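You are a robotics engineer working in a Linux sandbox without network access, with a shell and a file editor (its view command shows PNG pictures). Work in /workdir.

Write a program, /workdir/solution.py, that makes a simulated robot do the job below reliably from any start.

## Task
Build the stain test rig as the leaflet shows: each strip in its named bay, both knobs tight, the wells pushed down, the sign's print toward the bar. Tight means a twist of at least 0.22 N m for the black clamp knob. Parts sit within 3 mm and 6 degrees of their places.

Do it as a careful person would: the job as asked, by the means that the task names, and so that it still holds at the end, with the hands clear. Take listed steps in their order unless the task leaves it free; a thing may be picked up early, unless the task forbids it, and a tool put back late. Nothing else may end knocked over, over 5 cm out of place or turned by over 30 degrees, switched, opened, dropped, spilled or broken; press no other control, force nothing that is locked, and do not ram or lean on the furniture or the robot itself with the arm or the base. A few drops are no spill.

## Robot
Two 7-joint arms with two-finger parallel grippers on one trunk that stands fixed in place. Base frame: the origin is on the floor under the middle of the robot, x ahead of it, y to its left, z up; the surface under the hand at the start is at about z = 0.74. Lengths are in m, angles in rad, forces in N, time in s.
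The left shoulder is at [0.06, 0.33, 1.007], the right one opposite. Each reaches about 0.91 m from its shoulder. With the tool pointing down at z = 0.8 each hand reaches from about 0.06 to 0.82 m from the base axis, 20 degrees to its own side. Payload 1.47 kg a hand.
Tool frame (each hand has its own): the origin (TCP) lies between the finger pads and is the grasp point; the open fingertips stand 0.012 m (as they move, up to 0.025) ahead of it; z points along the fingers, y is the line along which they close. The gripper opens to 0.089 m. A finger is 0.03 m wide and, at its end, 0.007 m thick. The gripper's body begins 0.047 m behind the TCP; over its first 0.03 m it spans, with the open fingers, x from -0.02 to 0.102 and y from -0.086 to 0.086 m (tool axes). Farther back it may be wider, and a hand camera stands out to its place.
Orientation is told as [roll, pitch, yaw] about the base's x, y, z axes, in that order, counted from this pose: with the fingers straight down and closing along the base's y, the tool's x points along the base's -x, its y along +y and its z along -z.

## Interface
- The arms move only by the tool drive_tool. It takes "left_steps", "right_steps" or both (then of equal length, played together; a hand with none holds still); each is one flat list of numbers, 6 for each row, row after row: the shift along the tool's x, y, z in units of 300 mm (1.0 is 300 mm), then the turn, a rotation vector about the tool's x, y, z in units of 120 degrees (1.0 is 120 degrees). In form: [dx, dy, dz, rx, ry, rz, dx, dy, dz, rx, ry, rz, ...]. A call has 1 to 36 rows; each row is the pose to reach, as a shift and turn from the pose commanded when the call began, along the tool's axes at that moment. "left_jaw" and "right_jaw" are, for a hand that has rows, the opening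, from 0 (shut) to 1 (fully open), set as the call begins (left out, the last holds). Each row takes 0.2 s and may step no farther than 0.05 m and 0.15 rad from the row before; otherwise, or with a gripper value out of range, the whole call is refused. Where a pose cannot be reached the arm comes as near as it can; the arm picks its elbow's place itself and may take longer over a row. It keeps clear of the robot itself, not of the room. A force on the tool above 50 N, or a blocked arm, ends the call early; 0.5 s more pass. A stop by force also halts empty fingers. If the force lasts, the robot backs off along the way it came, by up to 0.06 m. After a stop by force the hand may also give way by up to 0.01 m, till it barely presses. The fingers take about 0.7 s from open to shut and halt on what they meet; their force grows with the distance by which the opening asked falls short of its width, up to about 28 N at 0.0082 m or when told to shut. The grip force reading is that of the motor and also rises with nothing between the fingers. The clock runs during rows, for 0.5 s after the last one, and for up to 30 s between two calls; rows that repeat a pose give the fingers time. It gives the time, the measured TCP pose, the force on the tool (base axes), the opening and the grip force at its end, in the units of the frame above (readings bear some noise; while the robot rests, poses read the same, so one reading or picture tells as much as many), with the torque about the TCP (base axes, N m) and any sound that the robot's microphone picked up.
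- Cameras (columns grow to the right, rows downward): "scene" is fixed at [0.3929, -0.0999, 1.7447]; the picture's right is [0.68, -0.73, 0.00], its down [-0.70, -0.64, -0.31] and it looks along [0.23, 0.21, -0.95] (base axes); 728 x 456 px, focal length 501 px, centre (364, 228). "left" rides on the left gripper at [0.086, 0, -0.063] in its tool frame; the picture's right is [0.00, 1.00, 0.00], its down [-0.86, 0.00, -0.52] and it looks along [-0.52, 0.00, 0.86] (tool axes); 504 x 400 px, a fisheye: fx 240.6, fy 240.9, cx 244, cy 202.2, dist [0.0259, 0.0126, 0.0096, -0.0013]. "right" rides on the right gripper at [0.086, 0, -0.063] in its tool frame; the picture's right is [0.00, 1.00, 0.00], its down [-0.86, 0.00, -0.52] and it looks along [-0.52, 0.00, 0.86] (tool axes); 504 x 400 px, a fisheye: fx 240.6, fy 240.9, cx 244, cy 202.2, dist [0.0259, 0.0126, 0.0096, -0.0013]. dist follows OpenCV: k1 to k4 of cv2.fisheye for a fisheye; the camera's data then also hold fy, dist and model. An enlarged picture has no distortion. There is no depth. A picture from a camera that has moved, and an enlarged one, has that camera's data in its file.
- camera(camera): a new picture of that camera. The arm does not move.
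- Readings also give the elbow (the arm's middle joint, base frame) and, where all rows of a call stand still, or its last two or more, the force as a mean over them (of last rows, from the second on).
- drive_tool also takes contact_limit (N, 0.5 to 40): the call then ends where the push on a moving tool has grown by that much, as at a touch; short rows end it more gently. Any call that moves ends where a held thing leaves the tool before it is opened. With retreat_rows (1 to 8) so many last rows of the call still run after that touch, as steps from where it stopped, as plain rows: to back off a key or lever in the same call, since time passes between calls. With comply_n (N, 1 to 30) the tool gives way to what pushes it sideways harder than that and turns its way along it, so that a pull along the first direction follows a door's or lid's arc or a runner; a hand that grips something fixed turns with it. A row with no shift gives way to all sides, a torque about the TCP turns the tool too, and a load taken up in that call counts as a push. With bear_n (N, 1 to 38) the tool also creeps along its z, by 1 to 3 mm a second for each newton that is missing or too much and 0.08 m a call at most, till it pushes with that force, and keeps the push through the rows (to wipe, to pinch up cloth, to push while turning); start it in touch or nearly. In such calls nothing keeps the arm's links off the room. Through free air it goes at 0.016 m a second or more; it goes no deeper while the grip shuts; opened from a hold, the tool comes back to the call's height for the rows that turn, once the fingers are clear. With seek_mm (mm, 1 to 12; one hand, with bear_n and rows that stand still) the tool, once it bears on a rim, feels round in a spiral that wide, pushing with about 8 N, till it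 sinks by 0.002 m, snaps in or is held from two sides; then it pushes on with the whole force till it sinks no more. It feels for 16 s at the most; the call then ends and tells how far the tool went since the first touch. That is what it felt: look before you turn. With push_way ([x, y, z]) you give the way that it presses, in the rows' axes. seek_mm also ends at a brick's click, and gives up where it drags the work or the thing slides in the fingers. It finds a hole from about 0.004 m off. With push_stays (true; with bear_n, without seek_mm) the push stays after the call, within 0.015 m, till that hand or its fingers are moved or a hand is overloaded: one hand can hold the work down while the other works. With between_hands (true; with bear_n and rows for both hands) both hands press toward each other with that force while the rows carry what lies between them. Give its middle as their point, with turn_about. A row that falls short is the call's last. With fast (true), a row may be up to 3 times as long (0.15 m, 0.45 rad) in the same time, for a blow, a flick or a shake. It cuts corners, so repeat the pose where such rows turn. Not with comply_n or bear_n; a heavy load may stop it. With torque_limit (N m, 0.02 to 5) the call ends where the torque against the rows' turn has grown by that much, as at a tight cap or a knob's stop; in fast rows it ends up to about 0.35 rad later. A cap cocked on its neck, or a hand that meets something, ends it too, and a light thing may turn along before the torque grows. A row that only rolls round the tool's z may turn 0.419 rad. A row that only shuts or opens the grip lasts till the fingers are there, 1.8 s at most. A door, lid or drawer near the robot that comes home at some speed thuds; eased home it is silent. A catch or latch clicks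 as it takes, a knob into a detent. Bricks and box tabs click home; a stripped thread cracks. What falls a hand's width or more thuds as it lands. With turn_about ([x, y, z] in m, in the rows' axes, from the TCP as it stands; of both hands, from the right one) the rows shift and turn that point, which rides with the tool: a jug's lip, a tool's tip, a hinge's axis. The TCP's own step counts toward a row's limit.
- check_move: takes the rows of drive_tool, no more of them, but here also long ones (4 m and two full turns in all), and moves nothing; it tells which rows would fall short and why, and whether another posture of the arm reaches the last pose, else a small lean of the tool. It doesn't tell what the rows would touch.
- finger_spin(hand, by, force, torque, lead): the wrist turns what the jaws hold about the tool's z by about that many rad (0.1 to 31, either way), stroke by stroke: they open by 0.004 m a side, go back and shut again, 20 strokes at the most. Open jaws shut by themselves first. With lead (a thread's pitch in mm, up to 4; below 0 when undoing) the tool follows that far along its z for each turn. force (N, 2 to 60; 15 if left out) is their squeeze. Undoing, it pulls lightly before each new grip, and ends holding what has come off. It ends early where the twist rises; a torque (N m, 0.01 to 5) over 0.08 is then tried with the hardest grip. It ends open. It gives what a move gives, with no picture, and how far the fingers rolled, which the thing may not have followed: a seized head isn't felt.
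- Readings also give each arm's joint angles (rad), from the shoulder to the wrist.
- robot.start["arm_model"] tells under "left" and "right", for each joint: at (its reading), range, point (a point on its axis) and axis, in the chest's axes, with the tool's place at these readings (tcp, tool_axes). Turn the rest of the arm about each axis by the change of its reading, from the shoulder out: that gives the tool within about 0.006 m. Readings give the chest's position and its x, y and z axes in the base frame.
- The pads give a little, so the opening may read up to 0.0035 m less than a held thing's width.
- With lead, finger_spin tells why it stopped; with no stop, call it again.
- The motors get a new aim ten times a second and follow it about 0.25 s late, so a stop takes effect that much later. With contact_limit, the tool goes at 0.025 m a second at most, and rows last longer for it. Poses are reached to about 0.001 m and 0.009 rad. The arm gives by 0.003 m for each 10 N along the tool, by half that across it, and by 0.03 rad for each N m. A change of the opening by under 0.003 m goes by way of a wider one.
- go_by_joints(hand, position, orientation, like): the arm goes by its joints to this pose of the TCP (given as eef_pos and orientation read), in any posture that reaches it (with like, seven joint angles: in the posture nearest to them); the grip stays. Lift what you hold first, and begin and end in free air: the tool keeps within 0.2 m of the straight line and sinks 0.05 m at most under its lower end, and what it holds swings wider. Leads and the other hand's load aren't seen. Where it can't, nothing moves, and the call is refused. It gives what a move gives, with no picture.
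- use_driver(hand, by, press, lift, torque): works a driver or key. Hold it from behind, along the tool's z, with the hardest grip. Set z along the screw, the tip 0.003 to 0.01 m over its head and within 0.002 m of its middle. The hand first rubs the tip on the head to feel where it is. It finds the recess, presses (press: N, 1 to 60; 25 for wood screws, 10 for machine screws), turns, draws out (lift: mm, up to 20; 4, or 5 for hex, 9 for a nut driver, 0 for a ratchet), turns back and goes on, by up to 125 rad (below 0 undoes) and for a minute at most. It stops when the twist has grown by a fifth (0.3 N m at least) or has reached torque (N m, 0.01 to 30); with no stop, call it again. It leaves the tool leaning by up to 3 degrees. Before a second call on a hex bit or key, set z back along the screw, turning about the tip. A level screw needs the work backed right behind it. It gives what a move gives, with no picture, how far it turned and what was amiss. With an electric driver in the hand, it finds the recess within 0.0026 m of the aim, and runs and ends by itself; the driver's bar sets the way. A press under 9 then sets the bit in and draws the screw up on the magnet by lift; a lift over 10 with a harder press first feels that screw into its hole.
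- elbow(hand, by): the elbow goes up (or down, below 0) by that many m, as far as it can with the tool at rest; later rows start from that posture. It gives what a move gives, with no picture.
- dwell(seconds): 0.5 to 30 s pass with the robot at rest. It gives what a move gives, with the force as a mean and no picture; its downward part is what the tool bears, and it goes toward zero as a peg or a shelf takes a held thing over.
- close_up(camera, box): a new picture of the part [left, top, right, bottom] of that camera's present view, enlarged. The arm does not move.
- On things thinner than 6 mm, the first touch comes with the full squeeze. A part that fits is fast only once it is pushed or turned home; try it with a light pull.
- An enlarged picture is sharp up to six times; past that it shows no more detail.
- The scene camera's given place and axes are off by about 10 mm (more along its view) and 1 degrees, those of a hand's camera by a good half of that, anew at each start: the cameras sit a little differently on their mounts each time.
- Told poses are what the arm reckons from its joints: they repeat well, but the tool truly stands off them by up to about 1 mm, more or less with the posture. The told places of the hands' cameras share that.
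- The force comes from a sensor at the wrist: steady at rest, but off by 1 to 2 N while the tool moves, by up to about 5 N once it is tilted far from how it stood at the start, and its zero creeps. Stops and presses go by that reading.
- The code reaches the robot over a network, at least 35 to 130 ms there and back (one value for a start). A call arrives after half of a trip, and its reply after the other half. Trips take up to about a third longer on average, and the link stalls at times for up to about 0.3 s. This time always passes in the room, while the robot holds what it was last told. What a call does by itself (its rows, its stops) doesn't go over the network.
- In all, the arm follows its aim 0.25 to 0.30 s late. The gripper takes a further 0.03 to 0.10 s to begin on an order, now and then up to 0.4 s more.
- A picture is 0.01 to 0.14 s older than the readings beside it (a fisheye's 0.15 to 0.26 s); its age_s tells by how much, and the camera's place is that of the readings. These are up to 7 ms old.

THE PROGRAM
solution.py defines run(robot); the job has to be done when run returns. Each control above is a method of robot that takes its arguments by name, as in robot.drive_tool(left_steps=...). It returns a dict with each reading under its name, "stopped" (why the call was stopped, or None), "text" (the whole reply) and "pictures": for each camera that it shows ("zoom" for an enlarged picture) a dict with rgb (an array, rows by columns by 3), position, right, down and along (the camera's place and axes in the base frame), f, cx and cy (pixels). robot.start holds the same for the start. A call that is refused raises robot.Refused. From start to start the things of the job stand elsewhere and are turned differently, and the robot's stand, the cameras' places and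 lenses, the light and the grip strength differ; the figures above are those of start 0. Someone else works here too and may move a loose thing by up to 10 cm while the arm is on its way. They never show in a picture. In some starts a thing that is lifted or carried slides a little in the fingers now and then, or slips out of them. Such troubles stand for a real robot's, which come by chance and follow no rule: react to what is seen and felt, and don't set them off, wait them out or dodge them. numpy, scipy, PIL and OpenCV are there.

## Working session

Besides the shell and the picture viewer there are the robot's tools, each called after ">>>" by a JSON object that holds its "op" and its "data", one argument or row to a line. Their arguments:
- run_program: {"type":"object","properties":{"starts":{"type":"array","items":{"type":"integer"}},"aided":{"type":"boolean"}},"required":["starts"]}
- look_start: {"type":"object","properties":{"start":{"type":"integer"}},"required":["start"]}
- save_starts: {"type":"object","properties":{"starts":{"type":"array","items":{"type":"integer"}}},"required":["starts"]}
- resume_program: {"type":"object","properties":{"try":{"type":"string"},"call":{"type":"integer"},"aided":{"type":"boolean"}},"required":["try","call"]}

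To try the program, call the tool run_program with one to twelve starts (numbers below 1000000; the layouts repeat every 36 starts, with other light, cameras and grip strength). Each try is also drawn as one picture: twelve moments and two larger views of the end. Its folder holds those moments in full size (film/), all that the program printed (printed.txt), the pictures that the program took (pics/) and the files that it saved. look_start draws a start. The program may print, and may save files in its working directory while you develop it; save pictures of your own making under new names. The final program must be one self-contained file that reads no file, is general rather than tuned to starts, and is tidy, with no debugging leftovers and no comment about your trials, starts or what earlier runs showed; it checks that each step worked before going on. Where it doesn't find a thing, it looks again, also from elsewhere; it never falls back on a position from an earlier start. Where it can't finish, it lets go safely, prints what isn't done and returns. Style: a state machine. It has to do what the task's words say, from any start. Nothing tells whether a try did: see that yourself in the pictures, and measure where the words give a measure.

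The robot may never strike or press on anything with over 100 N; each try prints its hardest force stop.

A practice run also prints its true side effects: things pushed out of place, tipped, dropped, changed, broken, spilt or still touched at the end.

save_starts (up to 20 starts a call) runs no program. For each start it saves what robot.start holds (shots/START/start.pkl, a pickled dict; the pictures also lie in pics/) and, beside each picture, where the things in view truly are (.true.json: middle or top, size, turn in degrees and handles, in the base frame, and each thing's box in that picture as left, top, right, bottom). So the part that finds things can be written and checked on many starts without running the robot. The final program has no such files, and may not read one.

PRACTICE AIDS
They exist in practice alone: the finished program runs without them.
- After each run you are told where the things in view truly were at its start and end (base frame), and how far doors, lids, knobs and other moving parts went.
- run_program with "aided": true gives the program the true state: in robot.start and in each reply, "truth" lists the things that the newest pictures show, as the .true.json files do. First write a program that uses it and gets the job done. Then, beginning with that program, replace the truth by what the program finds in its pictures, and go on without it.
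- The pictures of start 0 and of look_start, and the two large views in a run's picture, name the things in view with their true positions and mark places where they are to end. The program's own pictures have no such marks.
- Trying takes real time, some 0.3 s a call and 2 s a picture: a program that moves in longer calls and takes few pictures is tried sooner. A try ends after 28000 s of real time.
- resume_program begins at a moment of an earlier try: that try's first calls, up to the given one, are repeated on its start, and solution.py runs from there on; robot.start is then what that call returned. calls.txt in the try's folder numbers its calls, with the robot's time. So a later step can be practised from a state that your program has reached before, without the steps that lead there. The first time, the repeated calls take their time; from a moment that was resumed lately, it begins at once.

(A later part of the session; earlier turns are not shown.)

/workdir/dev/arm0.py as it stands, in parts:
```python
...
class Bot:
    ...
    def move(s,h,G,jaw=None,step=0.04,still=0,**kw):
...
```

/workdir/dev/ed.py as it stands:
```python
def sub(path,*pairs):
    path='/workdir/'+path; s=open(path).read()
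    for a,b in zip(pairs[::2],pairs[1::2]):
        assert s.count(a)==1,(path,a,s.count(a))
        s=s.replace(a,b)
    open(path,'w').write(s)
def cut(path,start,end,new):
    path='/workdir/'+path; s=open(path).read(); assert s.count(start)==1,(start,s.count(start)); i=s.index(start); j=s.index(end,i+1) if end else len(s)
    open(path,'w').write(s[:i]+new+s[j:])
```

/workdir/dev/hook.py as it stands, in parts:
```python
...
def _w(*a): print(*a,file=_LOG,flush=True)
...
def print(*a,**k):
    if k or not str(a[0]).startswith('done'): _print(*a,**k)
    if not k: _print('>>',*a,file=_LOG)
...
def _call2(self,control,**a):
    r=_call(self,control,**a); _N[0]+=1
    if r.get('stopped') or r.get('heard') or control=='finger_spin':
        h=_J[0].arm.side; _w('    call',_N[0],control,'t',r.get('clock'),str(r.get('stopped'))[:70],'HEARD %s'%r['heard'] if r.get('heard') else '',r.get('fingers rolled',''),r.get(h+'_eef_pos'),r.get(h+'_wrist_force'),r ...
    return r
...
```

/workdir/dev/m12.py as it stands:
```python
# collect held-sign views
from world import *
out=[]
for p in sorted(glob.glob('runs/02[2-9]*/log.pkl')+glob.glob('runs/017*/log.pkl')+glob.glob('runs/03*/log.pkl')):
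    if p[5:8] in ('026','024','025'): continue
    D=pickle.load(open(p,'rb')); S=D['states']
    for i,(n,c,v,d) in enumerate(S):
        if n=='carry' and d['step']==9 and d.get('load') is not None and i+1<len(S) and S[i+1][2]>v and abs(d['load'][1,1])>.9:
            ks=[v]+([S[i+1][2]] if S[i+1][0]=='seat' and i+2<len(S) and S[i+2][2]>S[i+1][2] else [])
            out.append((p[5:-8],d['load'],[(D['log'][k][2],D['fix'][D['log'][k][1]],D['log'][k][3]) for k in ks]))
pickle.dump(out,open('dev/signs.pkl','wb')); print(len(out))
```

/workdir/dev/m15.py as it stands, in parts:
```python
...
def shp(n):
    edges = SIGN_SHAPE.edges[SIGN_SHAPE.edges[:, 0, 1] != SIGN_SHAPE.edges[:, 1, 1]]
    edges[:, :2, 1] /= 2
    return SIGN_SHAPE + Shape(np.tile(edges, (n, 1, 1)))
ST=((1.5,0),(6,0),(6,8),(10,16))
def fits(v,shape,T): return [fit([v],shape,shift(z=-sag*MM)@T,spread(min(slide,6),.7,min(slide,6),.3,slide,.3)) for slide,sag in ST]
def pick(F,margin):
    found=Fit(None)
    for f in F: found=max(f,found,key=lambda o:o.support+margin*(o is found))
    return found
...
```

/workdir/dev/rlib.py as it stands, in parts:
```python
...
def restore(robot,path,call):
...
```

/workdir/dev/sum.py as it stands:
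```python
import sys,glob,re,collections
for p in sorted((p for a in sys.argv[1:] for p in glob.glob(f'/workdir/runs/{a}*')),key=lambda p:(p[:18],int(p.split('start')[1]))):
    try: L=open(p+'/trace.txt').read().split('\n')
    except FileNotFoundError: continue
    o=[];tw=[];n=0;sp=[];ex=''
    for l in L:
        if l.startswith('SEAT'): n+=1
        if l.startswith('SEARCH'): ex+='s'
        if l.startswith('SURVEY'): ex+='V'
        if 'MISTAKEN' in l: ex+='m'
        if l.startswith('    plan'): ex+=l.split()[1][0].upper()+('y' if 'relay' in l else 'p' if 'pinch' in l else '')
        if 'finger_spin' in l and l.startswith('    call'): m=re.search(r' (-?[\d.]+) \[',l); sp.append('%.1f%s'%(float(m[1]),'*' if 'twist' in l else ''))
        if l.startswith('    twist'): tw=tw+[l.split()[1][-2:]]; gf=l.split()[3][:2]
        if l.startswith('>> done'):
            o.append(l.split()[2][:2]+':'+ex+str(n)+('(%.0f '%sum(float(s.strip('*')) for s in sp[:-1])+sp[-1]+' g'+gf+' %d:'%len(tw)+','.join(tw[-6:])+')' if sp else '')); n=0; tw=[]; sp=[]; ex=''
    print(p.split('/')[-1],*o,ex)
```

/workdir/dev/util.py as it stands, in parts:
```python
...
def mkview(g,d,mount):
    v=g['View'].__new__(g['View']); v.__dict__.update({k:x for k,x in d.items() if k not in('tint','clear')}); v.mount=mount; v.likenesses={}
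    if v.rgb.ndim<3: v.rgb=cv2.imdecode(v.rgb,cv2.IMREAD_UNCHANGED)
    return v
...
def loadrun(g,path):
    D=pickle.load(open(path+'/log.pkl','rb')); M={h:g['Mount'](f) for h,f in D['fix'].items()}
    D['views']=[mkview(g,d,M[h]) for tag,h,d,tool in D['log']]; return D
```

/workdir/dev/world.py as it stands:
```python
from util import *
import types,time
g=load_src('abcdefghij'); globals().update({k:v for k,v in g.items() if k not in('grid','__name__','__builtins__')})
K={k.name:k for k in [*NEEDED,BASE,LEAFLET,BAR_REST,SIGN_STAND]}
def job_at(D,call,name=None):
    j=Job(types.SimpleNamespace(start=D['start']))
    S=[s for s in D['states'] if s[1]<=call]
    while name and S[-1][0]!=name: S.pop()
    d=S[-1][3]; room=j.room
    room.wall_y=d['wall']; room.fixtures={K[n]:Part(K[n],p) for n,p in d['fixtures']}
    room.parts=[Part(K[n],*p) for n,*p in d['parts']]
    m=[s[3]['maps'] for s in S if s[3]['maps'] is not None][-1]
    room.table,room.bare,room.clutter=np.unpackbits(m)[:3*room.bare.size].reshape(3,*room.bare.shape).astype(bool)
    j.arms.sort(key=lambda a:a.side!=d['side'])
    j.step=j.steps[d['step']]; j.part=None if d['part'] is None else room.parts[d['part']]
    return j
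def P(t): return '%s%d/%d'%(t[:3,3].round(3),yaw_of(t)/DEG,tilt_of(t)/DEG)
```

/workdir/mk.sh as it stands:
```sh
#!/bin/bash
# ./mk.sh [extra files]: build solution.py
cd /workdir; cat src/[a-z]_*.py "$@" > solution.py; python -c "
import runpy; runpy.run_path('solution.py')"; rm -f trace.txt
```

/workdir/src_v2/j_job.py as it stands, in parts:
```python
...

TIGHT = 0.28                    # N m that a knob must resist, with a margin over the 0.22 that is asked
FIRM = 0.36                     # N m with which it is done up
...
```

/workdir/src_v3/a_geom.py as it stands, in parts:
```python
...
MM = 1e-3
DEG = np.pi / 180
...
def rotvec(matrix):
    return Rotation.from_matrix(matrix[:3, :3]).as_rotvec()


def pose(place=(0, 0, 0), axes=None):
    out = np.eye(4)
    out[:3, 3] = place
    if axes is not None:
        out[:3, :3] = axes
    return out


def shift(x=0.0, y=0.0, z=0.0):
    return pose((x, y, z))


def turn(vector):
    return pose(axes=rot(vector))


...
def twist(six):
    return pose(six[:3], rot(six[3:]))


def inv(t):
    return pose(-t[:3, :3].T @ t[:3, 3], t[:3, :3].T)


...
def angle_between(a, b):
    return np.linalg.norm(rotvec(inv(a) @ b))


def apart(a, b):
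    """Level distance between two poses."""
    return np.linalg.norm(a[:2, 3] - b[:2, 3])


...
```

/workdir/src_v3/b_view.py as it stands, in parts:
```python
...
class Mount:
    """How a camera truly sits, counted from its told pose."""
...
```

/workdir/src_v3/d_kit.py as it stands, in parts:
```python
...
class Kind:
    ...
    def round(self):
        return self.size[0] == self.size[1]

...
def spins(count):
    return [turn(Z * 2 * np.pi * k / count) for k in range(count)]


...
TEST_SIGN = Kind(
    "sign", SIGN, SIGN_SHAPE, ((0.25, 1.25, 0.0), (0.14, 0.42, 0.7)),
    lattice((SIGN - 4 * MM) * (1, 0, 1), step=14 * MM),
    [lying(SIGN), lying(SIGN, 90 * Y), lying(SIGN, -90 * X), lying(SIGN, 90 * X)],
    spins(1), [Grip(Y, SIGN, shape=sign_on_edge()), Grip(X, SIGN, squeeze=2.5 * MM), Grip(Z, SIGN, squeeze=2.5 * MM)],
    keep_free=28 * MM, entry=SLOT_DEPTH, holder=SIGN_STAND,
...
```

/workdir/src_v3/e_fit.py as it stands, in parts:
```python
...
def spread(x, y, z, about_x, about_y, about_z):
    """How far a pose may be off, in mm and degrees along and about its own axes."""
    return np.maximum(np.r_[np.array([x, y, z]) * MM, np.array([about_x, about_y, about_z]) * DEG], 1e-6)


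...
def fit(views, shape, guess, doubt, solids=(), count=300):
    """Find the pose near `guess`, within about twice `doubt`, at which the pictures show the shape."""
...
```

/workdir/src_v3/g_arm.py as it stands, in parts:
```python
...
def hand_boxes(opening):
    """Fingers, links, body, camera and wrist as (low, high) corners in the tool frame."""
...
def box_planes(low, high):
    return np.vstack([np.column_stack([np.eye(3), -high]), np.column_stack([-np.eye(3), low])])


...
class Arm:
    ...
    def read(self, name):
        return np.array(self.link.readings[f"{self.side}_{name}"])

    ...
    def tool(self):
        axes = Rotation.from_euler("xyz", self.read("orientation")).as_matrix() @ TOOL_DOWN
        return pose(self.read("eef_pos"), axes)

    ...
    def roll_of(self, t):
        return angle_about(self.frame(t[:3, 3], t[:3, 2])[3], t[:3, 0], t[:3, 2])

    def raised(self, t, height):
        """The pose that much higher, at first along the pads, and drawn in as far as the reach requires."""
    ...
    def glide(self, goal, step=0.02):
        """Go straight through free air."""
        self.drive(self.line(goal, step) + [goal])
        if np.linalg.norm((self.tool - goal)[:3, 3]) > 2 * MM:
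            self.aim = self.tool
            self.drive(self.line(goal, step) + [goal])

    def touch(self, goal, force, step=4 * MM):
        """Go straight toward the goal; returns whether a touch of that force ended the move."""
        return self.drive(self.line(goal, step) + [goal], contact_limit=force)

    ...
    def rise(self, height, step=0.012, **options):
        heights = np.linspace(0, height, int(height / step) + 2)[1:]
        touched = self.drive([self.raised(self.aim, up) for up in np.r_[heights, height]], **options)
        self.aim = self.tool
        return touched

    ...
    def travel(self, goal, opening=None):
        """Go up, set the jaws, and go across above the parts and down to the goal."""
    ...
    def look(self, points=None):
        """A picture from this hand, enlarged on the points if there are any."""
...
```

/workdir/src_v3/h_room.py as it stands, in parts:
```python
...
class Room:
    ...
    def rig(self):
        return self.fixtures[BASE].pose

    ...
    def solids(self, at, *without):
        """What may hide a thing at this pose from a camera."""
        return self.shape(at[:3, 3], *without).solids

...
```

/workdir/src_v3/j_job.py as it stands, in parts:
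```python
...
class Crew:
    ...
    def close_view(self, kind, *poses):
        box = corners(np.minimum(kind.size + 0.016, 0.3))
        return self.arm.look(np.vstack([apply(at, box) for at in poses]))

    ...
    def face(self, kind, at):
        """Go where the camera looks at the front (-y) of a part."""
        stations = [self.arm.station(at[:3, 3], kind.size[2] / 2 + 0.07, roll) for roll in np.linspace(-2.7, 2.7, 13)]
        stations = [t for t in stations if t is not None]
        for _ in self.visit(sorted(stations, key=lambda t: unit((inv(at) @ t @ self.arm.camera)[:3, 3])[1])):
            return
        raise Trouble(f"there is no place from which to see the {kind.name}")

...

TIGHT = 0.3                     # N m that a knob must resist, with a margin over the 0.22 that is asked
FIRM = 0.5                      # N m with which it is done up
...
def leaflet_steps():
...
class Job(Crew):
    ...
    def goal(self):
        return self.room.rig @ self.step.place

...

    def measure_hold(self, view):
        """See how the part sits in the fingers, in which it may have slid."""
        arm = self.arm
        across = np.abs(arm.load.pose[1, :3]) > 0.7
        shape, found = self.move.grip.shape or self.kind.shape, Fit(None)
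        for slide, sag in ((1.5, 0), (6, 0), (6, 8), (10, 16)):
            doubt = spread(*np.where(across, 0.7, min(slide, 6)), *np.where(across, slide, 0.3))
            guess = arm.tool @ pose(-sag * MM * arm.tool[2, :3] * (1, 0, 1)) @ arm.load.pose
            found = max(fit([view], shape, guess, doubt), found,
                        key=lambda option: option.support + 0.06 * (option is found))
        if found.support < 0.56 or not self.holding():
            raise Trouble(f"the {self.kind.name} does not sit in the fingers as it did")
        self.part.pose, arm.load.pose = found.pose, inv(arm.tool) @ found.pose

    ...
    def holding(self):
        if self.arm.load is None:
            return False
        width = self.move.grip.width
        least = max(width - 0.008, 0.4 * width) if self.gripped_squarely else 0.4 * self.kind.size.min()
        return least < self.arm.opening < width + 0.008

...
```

View /workdir/view/sg.png

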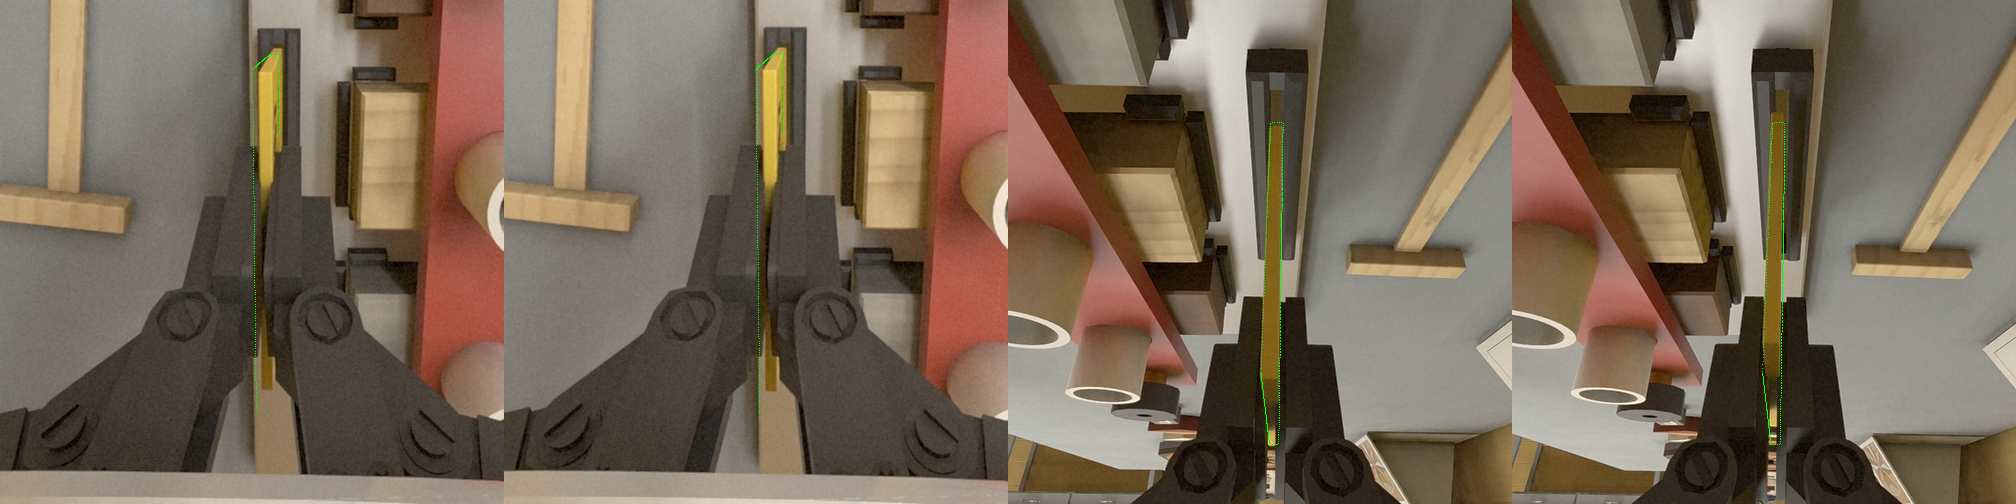

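```bash
cd /workdir; grep -n "def look" -A24 src/g_arm.py; grep -n "^def hand_boxes" -A20 src/g_arm.py; cat > dev/v16.py <<'EOF'
from m15 import *
for run,ks in (('104',(78,80,82,84,86,88)),('106',(88,90,92))):
    D=loadrun(g,'/workdir/runs/036_start'+run); S=D['states']
    load=[a[3]['load'] for a in S if a[0]=='carry' and a[3]['step']==9][0]
    for k in ks:
        v=D['views'][k]; tool=D['log'][k][3]; o=[]
        for ex in (None,.012,.02):
            if ex: v.hand=[box_planes(lo-MM,hi+MM)@inv(tool) for lo,hi in hand_boxes(ex)[:9]]
            f=pick(fits(v,shp(30),tool@load),.06); e=inv(tool@load)@f.pose
            o.append('%s %.1f s%.2f/%.2f'%((e[:3,3]*1e3).round(1),rotvec(e)[1]/DEG,f.support,f.seen))
        print(run,k,*o,sep=' | ')
EOF
python dev/v16.py
```

```text
413:    def look(self, points=None):
414-        """A picture from this hand, enlarged on the points if there are any."""
415-        tool = self.tool
416-        hand = [box_planes(low - MM, high + MM) @ inv(tool) for low, high in hand_boxes(max(self.opening, 7 * MM))[:9]]
417-        if points is None:
418-            return View(self.link.call("camera", camera=self.side)["pictures"][self.side], self.mount, hand)
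419-        self.finder.told = tool @ self.camera
420-        pixels = self.finder.project(points)
421-        low = np.clip(pixels.min(0) - 10, 0, self.finder.size - 60)
422-        high = np.clip(pixels.max(0) + 10, low + 60, self.finder.size)
423-        reply = self.link.call("close_up", camera=self.side, box=[int(v) for v in np.r_[low, high]])
424-        return View(reply["pictures"]["zoom"], self.mount, hand)
425-
426-
29:def hand_boxes(opening):
30-    """Fingers, links, body, camera and wrist as (low, high) corners in the tool frame."""
31-    w, d = opening / 2 / MM, tip_depth(opening) / MM
32-    finger = [((-15.5, w, d - 17), (15.5, w + 9.5, d)),
33-              ((-15.5, w, d - 41), (15.5, w + 13, d - 16)),
34-              ((-17, w, -50), (17, w + 21, d - 39)),
35-              ((-20, 0, -80), (20, w + 42, -47))]
36-    other = [((a[0], -b[1], a[2]), (b[0], -a[1], b[2])) for a, b in finger]
37-    rest = [((-40, -60, -150), (40, 60, -52)),
38-            ((40, -25, -110), (120, 25, -66)),
39-            ((70, -22, -66), (105, 22, -46)),
40-            ((-55, -55, -290), (55, 55, -150))]
41-    return np.array(finger + other + rest) * MM
42-
43-
44-def box_corners(boxes):
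45-    return np.vstack([corners(high - low, (high + low) / 2) for low, high in boxes])
46-
47-
48-def box_planes(low, high):
49-    return np.vstack([np.column_stack([np.eye(3), -high]), np.column_stack([-np.eye(3), low])])
104 | 78 | [ 1.3 -1.  -0.9] -2.5 s0.90/0.59 | [ 1.  -0.7 -6.2] -2.8 s0.71/0.99 | [ 1.  -0.7 -6.2] -2.8 s0.71/1.00
104 | 80 | [ 0.7 -1.2 -0.4] -2.2 s0.91/0.59 | [ 0.3 -0.8 -6.2] -2.5 s0.75/0.95 | [ 0.3 -0.8 -6.2] -2.5 s0.72/1.00
104 | 82 | [ 1.3 -1.2 -0.9] -2.2 s0.90/0.59 | [ 1.  -0.9 -5.7] -2.4 s0.76/0.95 | [ 1.  -0.9 -5.7] -2.4 s0.72/1.00
104 | 84 | [ 0.9 -1.2 -0.8] -1.8 s0.90/0.59 | [ 0.6 -0.8 -6. ] -2.0 s0.78/0.94 | [ 0.6 -0.8 -6. ] -2.0 s0.72/1.00
104 | 86 | [ 1.  -1.  -0.5] -1.3 s0.91/0.60 | [ 0.7 -0.7 -5.4] -1.5 s0.72/1.00 | [ 0.7 -0.7 -5.4] -1.5 s0.72/1.00
104 | 88 | [ 0.8 -0.9 -0.8] -1.3 s0.91/0.61 | [ 0.6 -0.6 -4.8] -1.5 s0.71/1.00 | [ 0.6 -0.6 -4.8] -1.5 s0.71/1.00
106 | 88 | [ 0.8 -0.7  0.5] 0.3 s0.90/1.00 | [ 0.8 -0.7  0.5] 0.3 s0.90/1.00 | [ 0.8 -0.7  0.5] 0.3 s0.90/1.00
106 | 90 | [ 0.6 -0.3  0.6] 0.2 s0.83/1.00 | [ 0.6 -0.3  0.6] 0.2 s0.83/1.00 | [ 0.6 -0.3  0.6] 0.2 s0.83/1.00
106 | 92 | [ 1.5 -0.4 -5.5] -0.0 s0.83/1.00 | [ 1.5 -0.4 -5.5] -0.0 s0.83/1.00 | [ 1.5 -0.4 -5.5] -0.0 s0.83/1.00
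```

```bash
cd /workdir && sed -i "s/('026','024','025')/('026','024','025','032','033','034')/" dev/m12.py && python dev/m12.py && cat > dev/m16.py <<'EOF'
from m15 import *
def pen(T,f,a,b,c):
    d=(f.pose-T)[:3,3]/MM
    return f.support-a*np.hypot(*d[:2])-b*abs(d[2])-c*angle_between(T,f.pose)/DEG
rng=np.random.default_rng(1); C=[]; S=shp(30)
for n,load,vs in L:
    if n in('017_start4','023_start25','036_start104'): continue
    for d,fix,tool in vs[-1:]:
        v=mkview(g,d,Mount(fix)); C.append([v,tool@load,None,(shift(z=rng.uniform(3,20)*MM),twist(np.array([rng.normal(0,.001),0,0,0,rng.normal(0,.05),0]))),n,tool])
for ex in (.007,.012):
    for c in C:
        c[0].hand=[box_planes(lo-MM,hi+MM)@inv(c[5]) for lo,hi in hand_boxes(ex)[:9]]
        c[2]=fit([c[0]],S,c[1],spread(1.5,.7,1,.3,.7,.3)).pose
    for which in (0,1):
        G=[c[3][0]@c[2]@c[3][1] if which else c[1] for c in C]; FF=[fits(c[0],S,T) for c,T in zip(C,G)]
        for nm,sel in (('m.06',lambda T,F:pick(F,.06)),)+tuple((str(p),lambda T,F,p=p:max(F,key=lambda f:pen(T,f,*p))) for p in ((.015,.004,0),(.015,.004,.005),(.015,.002,.005),(.01,.001,.003))):
            R=[]
            for c,T,F in zip(C,G,FF):
                f=sel(T,F); e=inv(c[2])@f.pose; R.append([e[0,3]*1e3,e[2,3]*1e3,rotvec(e)[1]/DEG,f.support])
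            R=np.abs(R); bad=(R[:,0]>2.5)|(R[:,1]>3)|(R[:,2]>3.5)
            print(ex,'slid' if which else 'nom',nm,'q90 %s minsup %.2f'%(np.quantile(R[:,:3],.9,0).round(1),R[:,3].min()),'bad',bad.sum(),'/',len(R),[] if which else [(C[k][4][9:],int(R[k,1])) for k in np.flatnonzero(bad)],flush=True)
EOF
python dev/m16.py
```

```text
72
0.007 nom m.06 q90 [0.2 0.5 0.6] minsup 0.74 bad 3 / 68 [('82', 18), ('96', 4), ('103', 3)]
0.007 nom (0.015, 0.004, 0) q90 [0.4 0.9 0.6] minsup 0.74 bad 3 / 68 [('82', 18), ('96', 4), ('103', 3)]
0.007 nom (0.015, 0.004, 0.005) q90 [0.5 1.1 0.5] minsup 0.74 bad 3 / 68 [('82', 18), ('96', 4), ('103', 3)]
0.007 nom (0.015, 0.002, 0.005) q90 [0.5 1.1 0.6] minsup 0.74 bad 3 / 68 [('82', 18), ('96', 4), ('103', 3)]
0.007 nom (0.01, 0.001, 0.003) q90 [0.5 1.1 0.5] minsup 0.75 bad 3 / 68 [('82', 23), ('96', 4), ('103', 3)]
0.007 slid m.06 q90 [2.  6.8 2.6] minsup 0.74 bad 14 / 68 []
0.007 slid (0.015, 0.004, 0) q90 [1.2 2.4 1.1] minsup 0.74 bad 6 / 68 []
0.007 slid (0.015, 0.004, 0.005) q90 [1.2 2.4 0.9] minsup 0.74 bad 5 / 68 []
0.007 slid (0.015, 0.002, 0.005) q90 [1.2 2.4 0.9] minsup 0.74 bad 5 / 68 []
0.007 slid (0.01, 0.001, 0.003) q90 [1.2 2.2 0.8] minsup 0.74 bad 4 / 68 []
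0.012 nom m.06 q90 [0.2 0.5 0.7] minsup 0.71 bad 2 / 68 [('82', 18), ('96', 4)]
0.012 nom (0.015, 0.004, 0) q90 [0.4 0.9 0.7] minsup 0.71 bad 2 / 68 [('82', 18), ('96', 4)]
0.012 nom (0.015, 0.004, 0.005) q90 [0.2 0.5 0.6] minsup 0.71 bad 2 / 68 [('82', 18), ('96', 4)]
0.012 nom (0.015, 0.002, 0.005) q90 [0.2 0.5 0.6] minsup 0.71 bad 2 / 68 [('82', 18), ('96', 4)]
0.012 nom (0.01, 0.001, 0.003) q90 [0.2 0.5 0.6] minsup 0.71 bad 2 / 68 [('82', 23), ('96', 4)]
0.012 slid m.06 q90 [1.5 4.1 2.4] minsup 0.68 bad 10 / 68 []
0.012 slid (0.015, 0.004, 0) q90 [1.1 2.2 0.9] minsup 0.72 bad 4 / 68 []
0.012 slid (0.015, 0.004, 0.005) q90 [1.1 2.2 0.8] minsup 0.72 bad 3 / 68 []
0.012 slid (0.015, 0.002, 0.005) q90 [1.1 2.2 0.8] minsup 0.72 bad 3 / 68 []
0.012 slid (0.01, 0.001, 0.003) q90 [1.  2.2 0.8] minsup 0.72 bad 2 / 68 []
```

```bash
cd /workdir && cat > dev/m17.py <<'EOF'
from m15 import *
def pen(T,f,a=.01,b=.001,c=.003):
    d=(f.pose-T)[:3,3]/MM
    return f.support-a*np.hypot(*d[:2])-b*abs(d[2])-c*angle_between(T,f.pose)/DEG
steps=leaflet_steps(); N=0
for p in sorted(glob.glob('runs/029*/log.pkl')+glob.glob('runs/03[0156]*/log.pkl')):
    D=pickle.load(open(p,'rb')); S=D['states']
    for i,(n,c,k,d) in enumerate(S):
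        if n=='carry' and d['step']<9 and S[i+1][0]=='seat':
            kind=steps[d['step']].kind; tool=D['log'][k][3]; v=mkview(g,D['log'][k][2],Mount(D['fix'][d['side']])); load=d['load']; T=tool@load
            across=np.abs(load[1,:3])>.7; N+=1
            F=[fit([v],kind.shape,tool@pose(-sag*MM*tool[2,:3]*(1,0,1))@load,spread(*np.where(across,.7,min(slide,6)),*np.where(across,slide,.3))) for slide,sag in ST]
            a,b=pick(F,.06),max(F,key=lambda f:pen(T,f))
            if np.linalg.norm((a.pose-b.pose)[:3,3])>1.5*MM or angle_between(a.pose,b.pose)>2*DEG:
                print(p[14:-8],kind.name[:5],*['%s %.1f s%.2f'%(((f.pose-T)[:3,3]*1e3).round(1),angle_between(T,f.pose)/DEG,f.support) for f in(a,b)],flush=True)
print(N)
EOF
python dev/m17.py
```

```text
79 plast [ 0.   1.8 -0. ] 0.6 s0.79 [-0.1  0.7  1. ] 0.6 s0.83
83 plast [-0.6 -2.4  2.2] 0.6 s0.83 [-1.1 -0.8  0.7] 1.6 s0.87
92 pine  [-0.3  2.4 -2.3] 1.7 s0.79 [-0.5  1.2 -1.3] 1.1 s0.78
94 plast [ 0.2 -1.5  0.3] 1.5 s0.80 [-0.6 -2.5  1.1] 0.9 s0.86
103 well [-0.7 -1.   0.4] 0.1 s0.73 [-2.  -0.2 -0.8] 4.7 s0.76
108 knob [-0.4 -0.2  0.7] 0.1 s0.77 [ 0.8 -0.7  1.8] 1.5 s0.81
360
```

```bash
cd /workdir && python - <<'EOF'
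import sys; sys.path.insert(0,'dev')
from ed import *
cut('src/j_job.py','    def measure_hold(self, view):','        if found.support < 0.56 or not self.holding():','''    def measure_hold(self, view):
        """See how the part sits in the fingers, in which it may have slid, most likely downward."""
        arm, fits = self.arm, []
        held, across = arm.tool @ arm.load.pose, np.abs(arm.load.pose[1, :3]) > 0.7
        for slide, sag in ((1.5, 0), (6, 0), (6, 8), (10, 16)):
            doubt = spread(*np.where(across, 0.7, min(slide, 6)), *np.where(across, slide, 0.3))
            guess = arm.tool @ pose(-sag * MM * arm.tool[2, :3] * (1, 0, 1)) @ arm.load.pose
            fits.append(fit([view], self.move.grip.shape or self.kind.shape, guess, doubt))
        found = max(fits, key=lambda option: option.support - 12 * apart(option.pose, held)
                    - abs(option.pose - held)[2, 3] - 0.3 * angle_between(option.pose, held))
''')
sub('src/j_job.py','TIGHT = 0.3                     #','TIGHT = 0.28                    #')
sub('src/g_arm.py','''        tool = self.tool
        hand = [box_planes(low - MM, high + MM) @ inv(tool) for low, high in hand_boxes(max(self.opening, 7 * MM))[:9]]
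''','''        tool, boxes = self.tool, hand_boxes(max(self.opening, 0.012))[:9]
        hand = [box_planes(low - MM, high + MM) @ inv(tool) for low, high in boxes]
''')
EOF
grep -n "^def apart" -A3 src/a_geom.py; awk 'length>120' src/*.py; ./mk.sh dev/hook.py
```

```text
86:def apart(a, b):
87-    """Level distance between two poses."""
88-    return np.linalg.norm(a[:2, 3] - b[:2, 3])
89-
```

>>> {"op": "run_program", "data": {
  "starts": [140,142]
}}

```text
start 140: the program ran to its end; ended at 1212 s after 571 calls; force stops 0; side effects: none; picture: runs/037_start140/film.png
truly, at the start (base frame, m): test rig base middle [0.594, -0.108, 0.773], turned -90.0 degrees; plastic test strip middle [0.618, 0.156, 0.752], turned 128.0 degrees; pine test strip middle [0.668, 0.302, 0.752], turned -10.0 degrees; composite test strip middle [0.482, 0.215, 0.752], turned -139.0 degrees; red clamp bar middle [0.746, -0.186, 0.757], turned -96.0 degrees; white stain well middle [0.654, -0.355, 0.758], turned -12.0 degrees; white stain well middle [0.622, -0.486, 0.758], turned -135.0 degrees; white stain well middle [0.606, -0.416, 0.758], turned -113.0 degrees; yellow test sign middle [0.724, 0.177, 0.782], turned -81.0 degrees; black clamp knob middle [0.542, -0.517, 0.751], turned -82.0 degrees; black clamp knob middle [0.446, -0.145, 0.751], turned 89.0 degrees; pine card stand middle [0.723, 0.177, 0.752], turned -81.0 degrees; east letter tile middle [0.543, -0.58, 0.75], turned -170.0 degrees; pine bar rest middle [0.746, -0.186, 0.746], turned -96.0 degrees
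truly, at the end (base frame, m): test rig base middle [0.594, -0.109, 0.773], turned -90.0 degrees; plastic test strip middle [0.589, -0.032, 0.767], turned 90.0 degrees; pine test strip middle [0.589, -0.108, 0.767], turned -90.0 degrees; composite test strip middle [0.588, -0.185, 0.767], turned 90.0 degrees; red clamp bar middle [0.589, -0.108, 0.785], turned -90.0 degrees; white stain well middle [0.589, -0.032, 0.798], turned 18.0 degrees; white stain well middle [0.59, -0.184, 0.798], turned -95.0 degrees; white stain well middle [0.589, -0.108, 0.798], turned -88.0 degrees; yellow test sign middle [0.662, -0.109, 0.785], turned -90.0 degrees; black clamp knob middle [0.589, -0.249, 0.801], turned -139.0 degrees; black clamp knob middle [0.589, 0.031, 0.801], turned 42.0 degrees; east letter tile middle [0.543, -0.58, 0.75], turned -170.0 degrees; orange compass point middle [0.551, -0.66, 0.75], turned 86.0 degrees; south letter tile middle [0.633, -0.58, 0.75], turned 5.0 degrees; cream compass point middle [0.556, -0.739, 0.75], turned -82.0 degrees
composite strip in its bay, grasp: stopped in row 9 (right hand): the held thing left the tool; the commanded pose is now the measured one
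composite strip in its bay, carry: stopped (right hand): the held thing left the tool; the commanded pose is now the measured one
composite strip in its bay, carry: stopped in row 7 (right hand): the held thing left the tool; the commanded pose is now the measured one
knob 2 tight, grasp: the fingers closed to 0 mm
The rig is built.

start 142: the program ran to its end; ended at 854 s after 361 calls; force stops 0; side effects: none; picture: runs/037_start142/film.png
truly, at the start (base frame, m): test rig base middle [0.605, -0.113, 0.773], turned -88.0 degrees; plastic test strip middle [0.409, -0.123, 0.752], turned -173.0 degrees; pine test strip middle [0.623, 0.337, 0.752], turned -90.0 degrees; composite test strip middle [0.365, 0.135, 0.752], turned -134.0 degrees; red clamp bar middle [0.746, -0.078, 0.757], turned -92.0 degrees; white stain well middle [0.626, -0.381, 0.758], turned 69.0 degrees; white stain well middle [0.479, -0.278, 0.758], turned 156.0 degrees; white stain well middle [0.772, -0.438, 0.758], turned -27.0 degrees; yellow test sign middle [0.688, 0.21, 0.782], turned -108.0 degrees; black clamp knob middle [0.397, -0.22, 0.751], turned 64.0 degrees; black clamp knob middle [0.502, -0.522, 0.751], turned -164.0 degrees; east letter tile middle [0.543, -0.58, 0.75], turned -170.0 degrees; pine card stand middle [0.687, 0.21, 0.752], turned -108.0 degrees; south letter tile middle [0.633, -0.58, 0.75], turned 5.0 degrees; orange compass point middle [0.551, -0.66, 0.75], turned 86.0 degrees
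truly, at the end (base frame, m): test rig base middle [0.604, -0.113, 0.773], turned -88.0 degrees; plastic test strip middle [0.596, -0.037, 0.767], turned -88.0 degrees; pine test strip middle [0.599, -0.113, 0.767], turned -88.0 degrees; composite test strip middle [0.601, -0.189, 0.767], turned -88.0 degrees; red clamp bar middle [0.599, -0.113, 0.785], turned -88.0 degrees; white stain well middle [0.6, -0.113, 0.798], turned 116.0 degrees; white stain well middle [0.597, -0.037, 0.798], turned 69.0 degrees; white stain well middle [0.602, -0.189, 0.798], turned -10.0 degrees; yellow test sign middle [0.67, -0.111, 0.785], turned -88.0 degrees; black clamp knob middle [0.595, 0.027, 0.801], turned -10.0 degrees; black clamp knob middle [0.604, -0.253, 0.801], turned -166.0 degrees; east letter tile middle [0.543, -0.58, 0.75], turned -170.0 degrees; orange compass point middle [0.551, -0.66, 0.75], turned 86.0 degrees; south letter tile middle [0.633, -0.58, 0.75], turned 5.0 degrees; cream compass point middle [0.556, -0.739, 0.75], turned -82.0 degrees
The rig is built.
```

```bash
cd /workdir && python dev/sum.py 037
```

```text
037_start140 pl:VL1 pi:L1 co:RssRsssmsssRssR1 cl:R1 kn:R1(38 0.0* g26 5:28,37,35,48,33) kn:RssR1(38 0.0* g26 4:31,43,50,53) we:R1 we:R1 we:R1 si:L1 
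037_start142 pl:VL1 pi:L1 co:R1 cl:R1 kn:R1(37 0.5 g20 14:06,35,26,44,51,34) kn:R1(38 0.0* g20 4:33,46,42,34) we:R1 we:R1 we:R1 si:L1 
```

```bash
cd /workdir && for p in runs/029* runs/03[01567]*; do echo -n "${p##*start}:"; grep "fit seated sign" $p/trace.txt | tail -1 | sed 's/.*seen [0-9.]* //; s/[][]/ /g' | awk '{printf "%s/%s ", $2,$4}'; done; echo; awk '/done: well down on the composite/{f=1} f' runs/037_start142/trace.txt | grep -v "measure_hold\|refit\|seated [pcwk]" | cut -c1-170
```

```text
74:0.4/0.1 75:1./1.4 76:0.3/0.7 77:0.3/0.4 78:0.1/1.4 79:1.5/-1. 80:0./0.4 81:-0.4/-0.4 82:1.3/-0.2 83:-0.4/-0.1 84:-1.1/-1.6 85:-0.6/-0.4 86:1.5/-2.2 87:-2.3/4.9 88:2./-4.5 89:-0./0.6 90:0.1/0.1 91:-0.4/-0.1 92:0.5/0.4 93:0.2/0. 94:-0.3/1.2 95:-0.8/-1.4 96:-0.2/-0.3 97:2.7/-1.4 98:-0.8/1.9 99:0.3/0.3 100:-0.5/2.4 101:-0.2/0.6 102:0.2/-0.2 103:-0.8/1.4 104:0.2/0.4 105:-1.1/2.3 106:0.1/-0.5 107:1.4/-0.5 108:-0.4/-1.1 109:0.3/1. 110:0.3/0.2 111:0.9/0.7 112:0.1/1.1 113:-0.5/-0.7 140:0.3/-0.4 142:-2.3/3.2 
>> done: well down on the composite strip
CHOOSE call 316 view 77 right [ 0.6071 -0.1882  0.8941] 0.0374
    plan left  slants 24 24 open 19 cost 1.44 [0.689 0.209 0.783]-108/0 [ 0.671 -0.11   0.785]-87/0 cpu 0.2
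APPROACH call 316 view 77 right [ 0.6071 -0.1882  0.8941] 0.0374
    fit approach sign v [77] sup 1.00 seen 0.63 [ 0.4 -1.2 -1.4] [-2.5 -0.5 -0.1]
GRASP call 327 view 78 left [0.6908 0.2122 0.8694] 0.0185
CARRY call 330 view 78 left [0.6907 0.2124 0.8457] 0.0028
SEAT call 335 view 80 left [ 0.6703 -0.1057  0.9106] 0.0028
    call 341 drive_tool t 819.5 stopped in row 10 (left hand): the force on the tool changed by as muc   [0.6718, -0.1073, 0.8123] [-1.3, 0.0, 0.4] 0.0028
    off aim touch 342 [ 0.7 -0.3  7.8] [-3.2  1.   9.2]
    off aim jaws 343 [ 0.5 -0.2  7.9] [-1.3  0.1  0.2]
CHECK call 344 view 82 left [ 0.6717 -0.1067  0.8752] 0.0109
    fit seated sign v [82] sup 1.00 seen 0.64 [-0.4 -1.7 -1.2] [ 4.4 -0.2 -0. ]
>> done: sign in its slot, print toward the bar
CHOOSE call 349 view 84 left [ 0.6349 -0.0846  0.8847] 0.0889
INSPECT call 349 view 84 left [ 0.6349 -0.0846  0.8847] 0.0889
    fit seated sign v [84, 85, 86] sup 0.75 seen 0.64 [-0.8 -2.3 -1. ] [3.2 0.8 0.4]
FINISH call 358 view 87 left [ 0.6013 -0.1117  0.9248] 0.0889
RECOVER call 358 view 87 left [ 0.6013 -0.1117  0.9248] 0.0889
>> The rig is built.
```

```bash
cd /workdir && cat > dev/x18.py <<'EOF'
def run(robot):
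    j=restore(robot,'037_start142',349); a=j.arm; goal=j.room.rig@j.steps[9].place; part=j.steps[9].part
    def rep():
        j.face(TEST_SIGN,goal); v=[j.close_view(TEST_SIGN,goal),a.look()]
        f=fit(v[:1],TEST_SIGN.shape,goal,spread(1.2,2,2.5,4,2,1),j.room.solids(goal,part),500); e=inv(goal)@f.pose
        _w('R',(e[:3,3]*1e3).round(1),(rotvec(e)/DEG).round(1),[{k:x for k,x in t.items() if k not in('name','box')} for t in a.link.readings['truth'] if 'sign' in t['name'] or 'base' in t['name']])
    rep()
    for s in (1,-1,1,-1):
        T=[goal@shift(0,0,.04)@turn(X*np.pi)@t for t in spins(2)]; t=min(T,key=lambda t:abs(a.roll_of(t)))
        a.travel(a.raised(t,.05),.03); a.glide(t)
        w=goal[:3,1]*s
        _w('touch',a.touch(pose(w*.024)@t,1.5,MM),((a.tool-t)[:3,3]@w*1e3).round(1),a.read('wrist_force'))
        a.glide(t,step=2*MM); a.rise(.06); rep()
EOF
./mk.sh dev/hook.py dev/rlib.py dev/x18.py
```

```text
(no output)
```

>>> {"op": "resume_program", "data": {
  "try": "037_start142",
  "call": 349,
  "aided": true
}}

```text
start 142: the program ran to its end; ended at 935 s after 61 calls; force stops 0; side effects: none; picture: runs/038_start142/film.png
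truly, at the start (base frame, m): test rig base middle [0.605, -0.113, 0.773], turned -88.0 degrees; plastic test strip middle [0.409, -0.123, 0.752], turned -173.0 degrees; pine test strip middle [0.623, 0.337, 0.752], turned -90.0 degrees; composite test strip middle [0.365, 0.135, 0.752], turned -134.0 degrees; red clamp bar middle [0.746, -0.078, 0.757], turned -92.0 degrees; white stain well middle [0.626, -0.381, 0.758], turned 69.0 degrees; white stain well middle [0.479, -0.278, 0.758], turned 156.0 degrees; white stain well middle [0.772, -0.438, 0.758], turned -27.0 degrees; yellow test sign middle [0.688, 0.21, 0.782], turned -108.0 degrees; black clamp knob middle [0.397, -0.22, 0.751], turned 64.0 degrees; black clamp knob middle [0.502, -0.522, 0.751], turned -164.0 degrees; east letter tile middle [0.543, -0.58, 0.75], turned -170.0 degrees; pine card stand middle [0.687, 0.21, 0.752], turned -108.0 degrees; south letter tile middle [0.633, -0.58, 0.75], turned 5.0 degrees; orange compass point middle [0.551, -0.66, 0.75], turned 86.0 degrees
truly, at the end (base frame, m): test rig base middle [0.604, -0.113, 0.773], turned -88.0 degrees; plastic test strip middle [0.596, -0.037, 0.767], turned -88.0 degrees; pine test strip middle [0.599, -0.113, 0.767], turned -88.0 degrees; composite test strip middle [0.601, -0.189, 0.767], turned -88.0 degrees; red clamp bar middle [0.599, -0.113, 0.785], turned -88.0 degrees; white stain well middle [0.6, -0.113, 0.798], turned 116.0 degrees; white stain well middle [0.597, -0.037, 0.798], turned 69.0 degrees; white stain well middle [0.602, -0.189, 0.798], turned -10.0 degrees; yellow test sign middle [0.67, -0.111, 0.785], turned -88.0 degrees; black clamp knob middle [0.595, 0.027, 0.801], turned -10.0 degrees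; black clamp knob middle [0.604, -0.253, 0.801], turned -166.0 degrees; pine bar rest middle [0.746, -0.078, 0.746], turned -92.0 degrees; leaflet middle [0.934, -0.11, 0.873], turned -90.0 degrees; pine card stand middle [0.687, 0.21, 0.752], turned -108.0 degrees; east letter tile middle [0.543, -0.58, 0.75], turned -170.0 degrees; orange compass point middle [0.551, -0.66, 0.75], turned 86.0 degrees
```

```bash
cd /workdir && grep -v "^    " $(ls -d runs/* | tail -1)/trace.txt | cut -c1-330
```

```text
R [-0.4 -1.9 -0.9] [ 4.4 -0.1 -0. ] [{'centre': [0.604, -0.113, 0.773], 'size': [0.33, 0.16, 0.066], 'yaw': -88.0, 'tilt': 0, 'foot_top_z': [0.74, 0.806]}, {'centre': [0.67, -0.111, 0.785], 'size': [0.08, 0.003, 0.06], 'yaw': -88.0, 'tilt': 5, 'foot_top_z': [0.755, 0.815]}]
touch False -27.8 [-0.2 -0.3 -0.2]
R [-0.4 -1.8 -1. ] [ 4.3 -0.1 -0. ] [{'centre': [0.604, -0.113, 0.773], 'size': [0.33, 0.16, 0.066], 'yaw': -88.0, 'tilt': 0, 'foot_top_z': [0.74, 0.806]}, {'centre': [0.67, -0.111, 0.785], 'size': [0.08, 0.003, 0.06], 'yaw': -88.0, 'tilt': 5, 'foot_top_z': [0.755, 0.815]}]
touch False 53.9 [ 0.  -0.1 -0.4]
R [-0.4 -1.8 -0.9] [ 4.3 -0.   0. ] [{'centre': [0.604, -0.113, 0.773], 'size': [0.33, 0.16, 0.066], 'yaw': -88.0, 'tilt': 0, 'foot_top_z': [0.74, 0.806]}, {'centre': [0.67, -0.111, 0.785], 'size': [0.08, 0.003, 0.06], 'yaw': -88.0, 'tilt': 5, 'foot_top_z': [0.755, 0.815]}]
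touch False -27.1 [-0.2  0.  -1. ]
R [-0.4 -1.6 -0.9] [ 4.5 -0.1 -0.1] [{'centre': [0.604, -0.113, 0.773], 'size': [0.33, 0.16, 0.066], 'yaw': -88.0, 'tilt': 0, 'foot_top_z': [0.74, 0.806]}, {'centre': [0.67, -0.111, 0.785], 'size': [0.08, 0.003, 0.06], 'yaw': -88.0, 'tilt': 5, 'foot_top_z': [0.755, 0.815]}]
touch False 54.3 [ 0.1  0.1 -0.3]
R [-0.3 -1.8 -0.9] [ 4.5 -0.1 -0. ] [{'centre': [0.604, -0.113, 0.773], 'size': [0.33, 0.16, 0.066], 'yaw': -88.0, 'tilt': 0, 'foot_top_z': [0.74, 0.806]}, {'centre': [0.67, -0.111, 0.785], 'size': [0.08, 0.003, 0.06], 'yaw': -88.0, 'tilt': 5, 'foot_top_z': [0.755, 0.815]}]
```

```bash
cd /workdir && cat mk.sh && ls && ./mk.sh && wc solution.py && awk 'length>120' src/*.py && tail -30 solution.py
```

```text
#!/bin/bash
# ./mk.sh [extra files]: build solution.py
cd /workdir; cat src/[a-z]_*.py "$@" > solution.py; python -c "
import runpy; runpy.run_path('solution.py')"; rm -f trace.txt
dev
last.sh
mk.sh
pics
runs
shots
solution.py
src
src_v1
src_v2
src_v3
start0
view
  2423  14093 115683 solution.py
                    and self.seated(step.part, step.part.pose, self.close_views_round(step.part)[0]) is None]
        for step in doubtful:
            step.part.built_in = step.part.sure = False
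            step.part, step.setbacks = None, step.setbacks + PATIENCE // 4
        clamped = any(step.kind in (CLAMP_BAR, *STRIPS.values()) for step in doubtful)
        return State.CHOOSE if doubtful and not clamped else State.FINISH

    def recover(self):
        if self.holding():
            self.put_aside()
        elif self.arm.load is not None:
            self.let_go()
        if self.part is None:
            return State.SURVEY
        self.forget()
        return State.SEARCH

    def finish(self):
        for clear_up in (self.recover, self.arms[0].park, self.arms[1].park):
            try:
                clear_up()
            except FAULTS as trouble:
                print(f"while clearing the hands: {trouble}")
        left = [step.name for step in self.steps if step.part is None]
        print("Not done: " + "; ".join(left) if left else "The rig is built.")
        return State.END


def run(robot):
    Job(robot).run()
```

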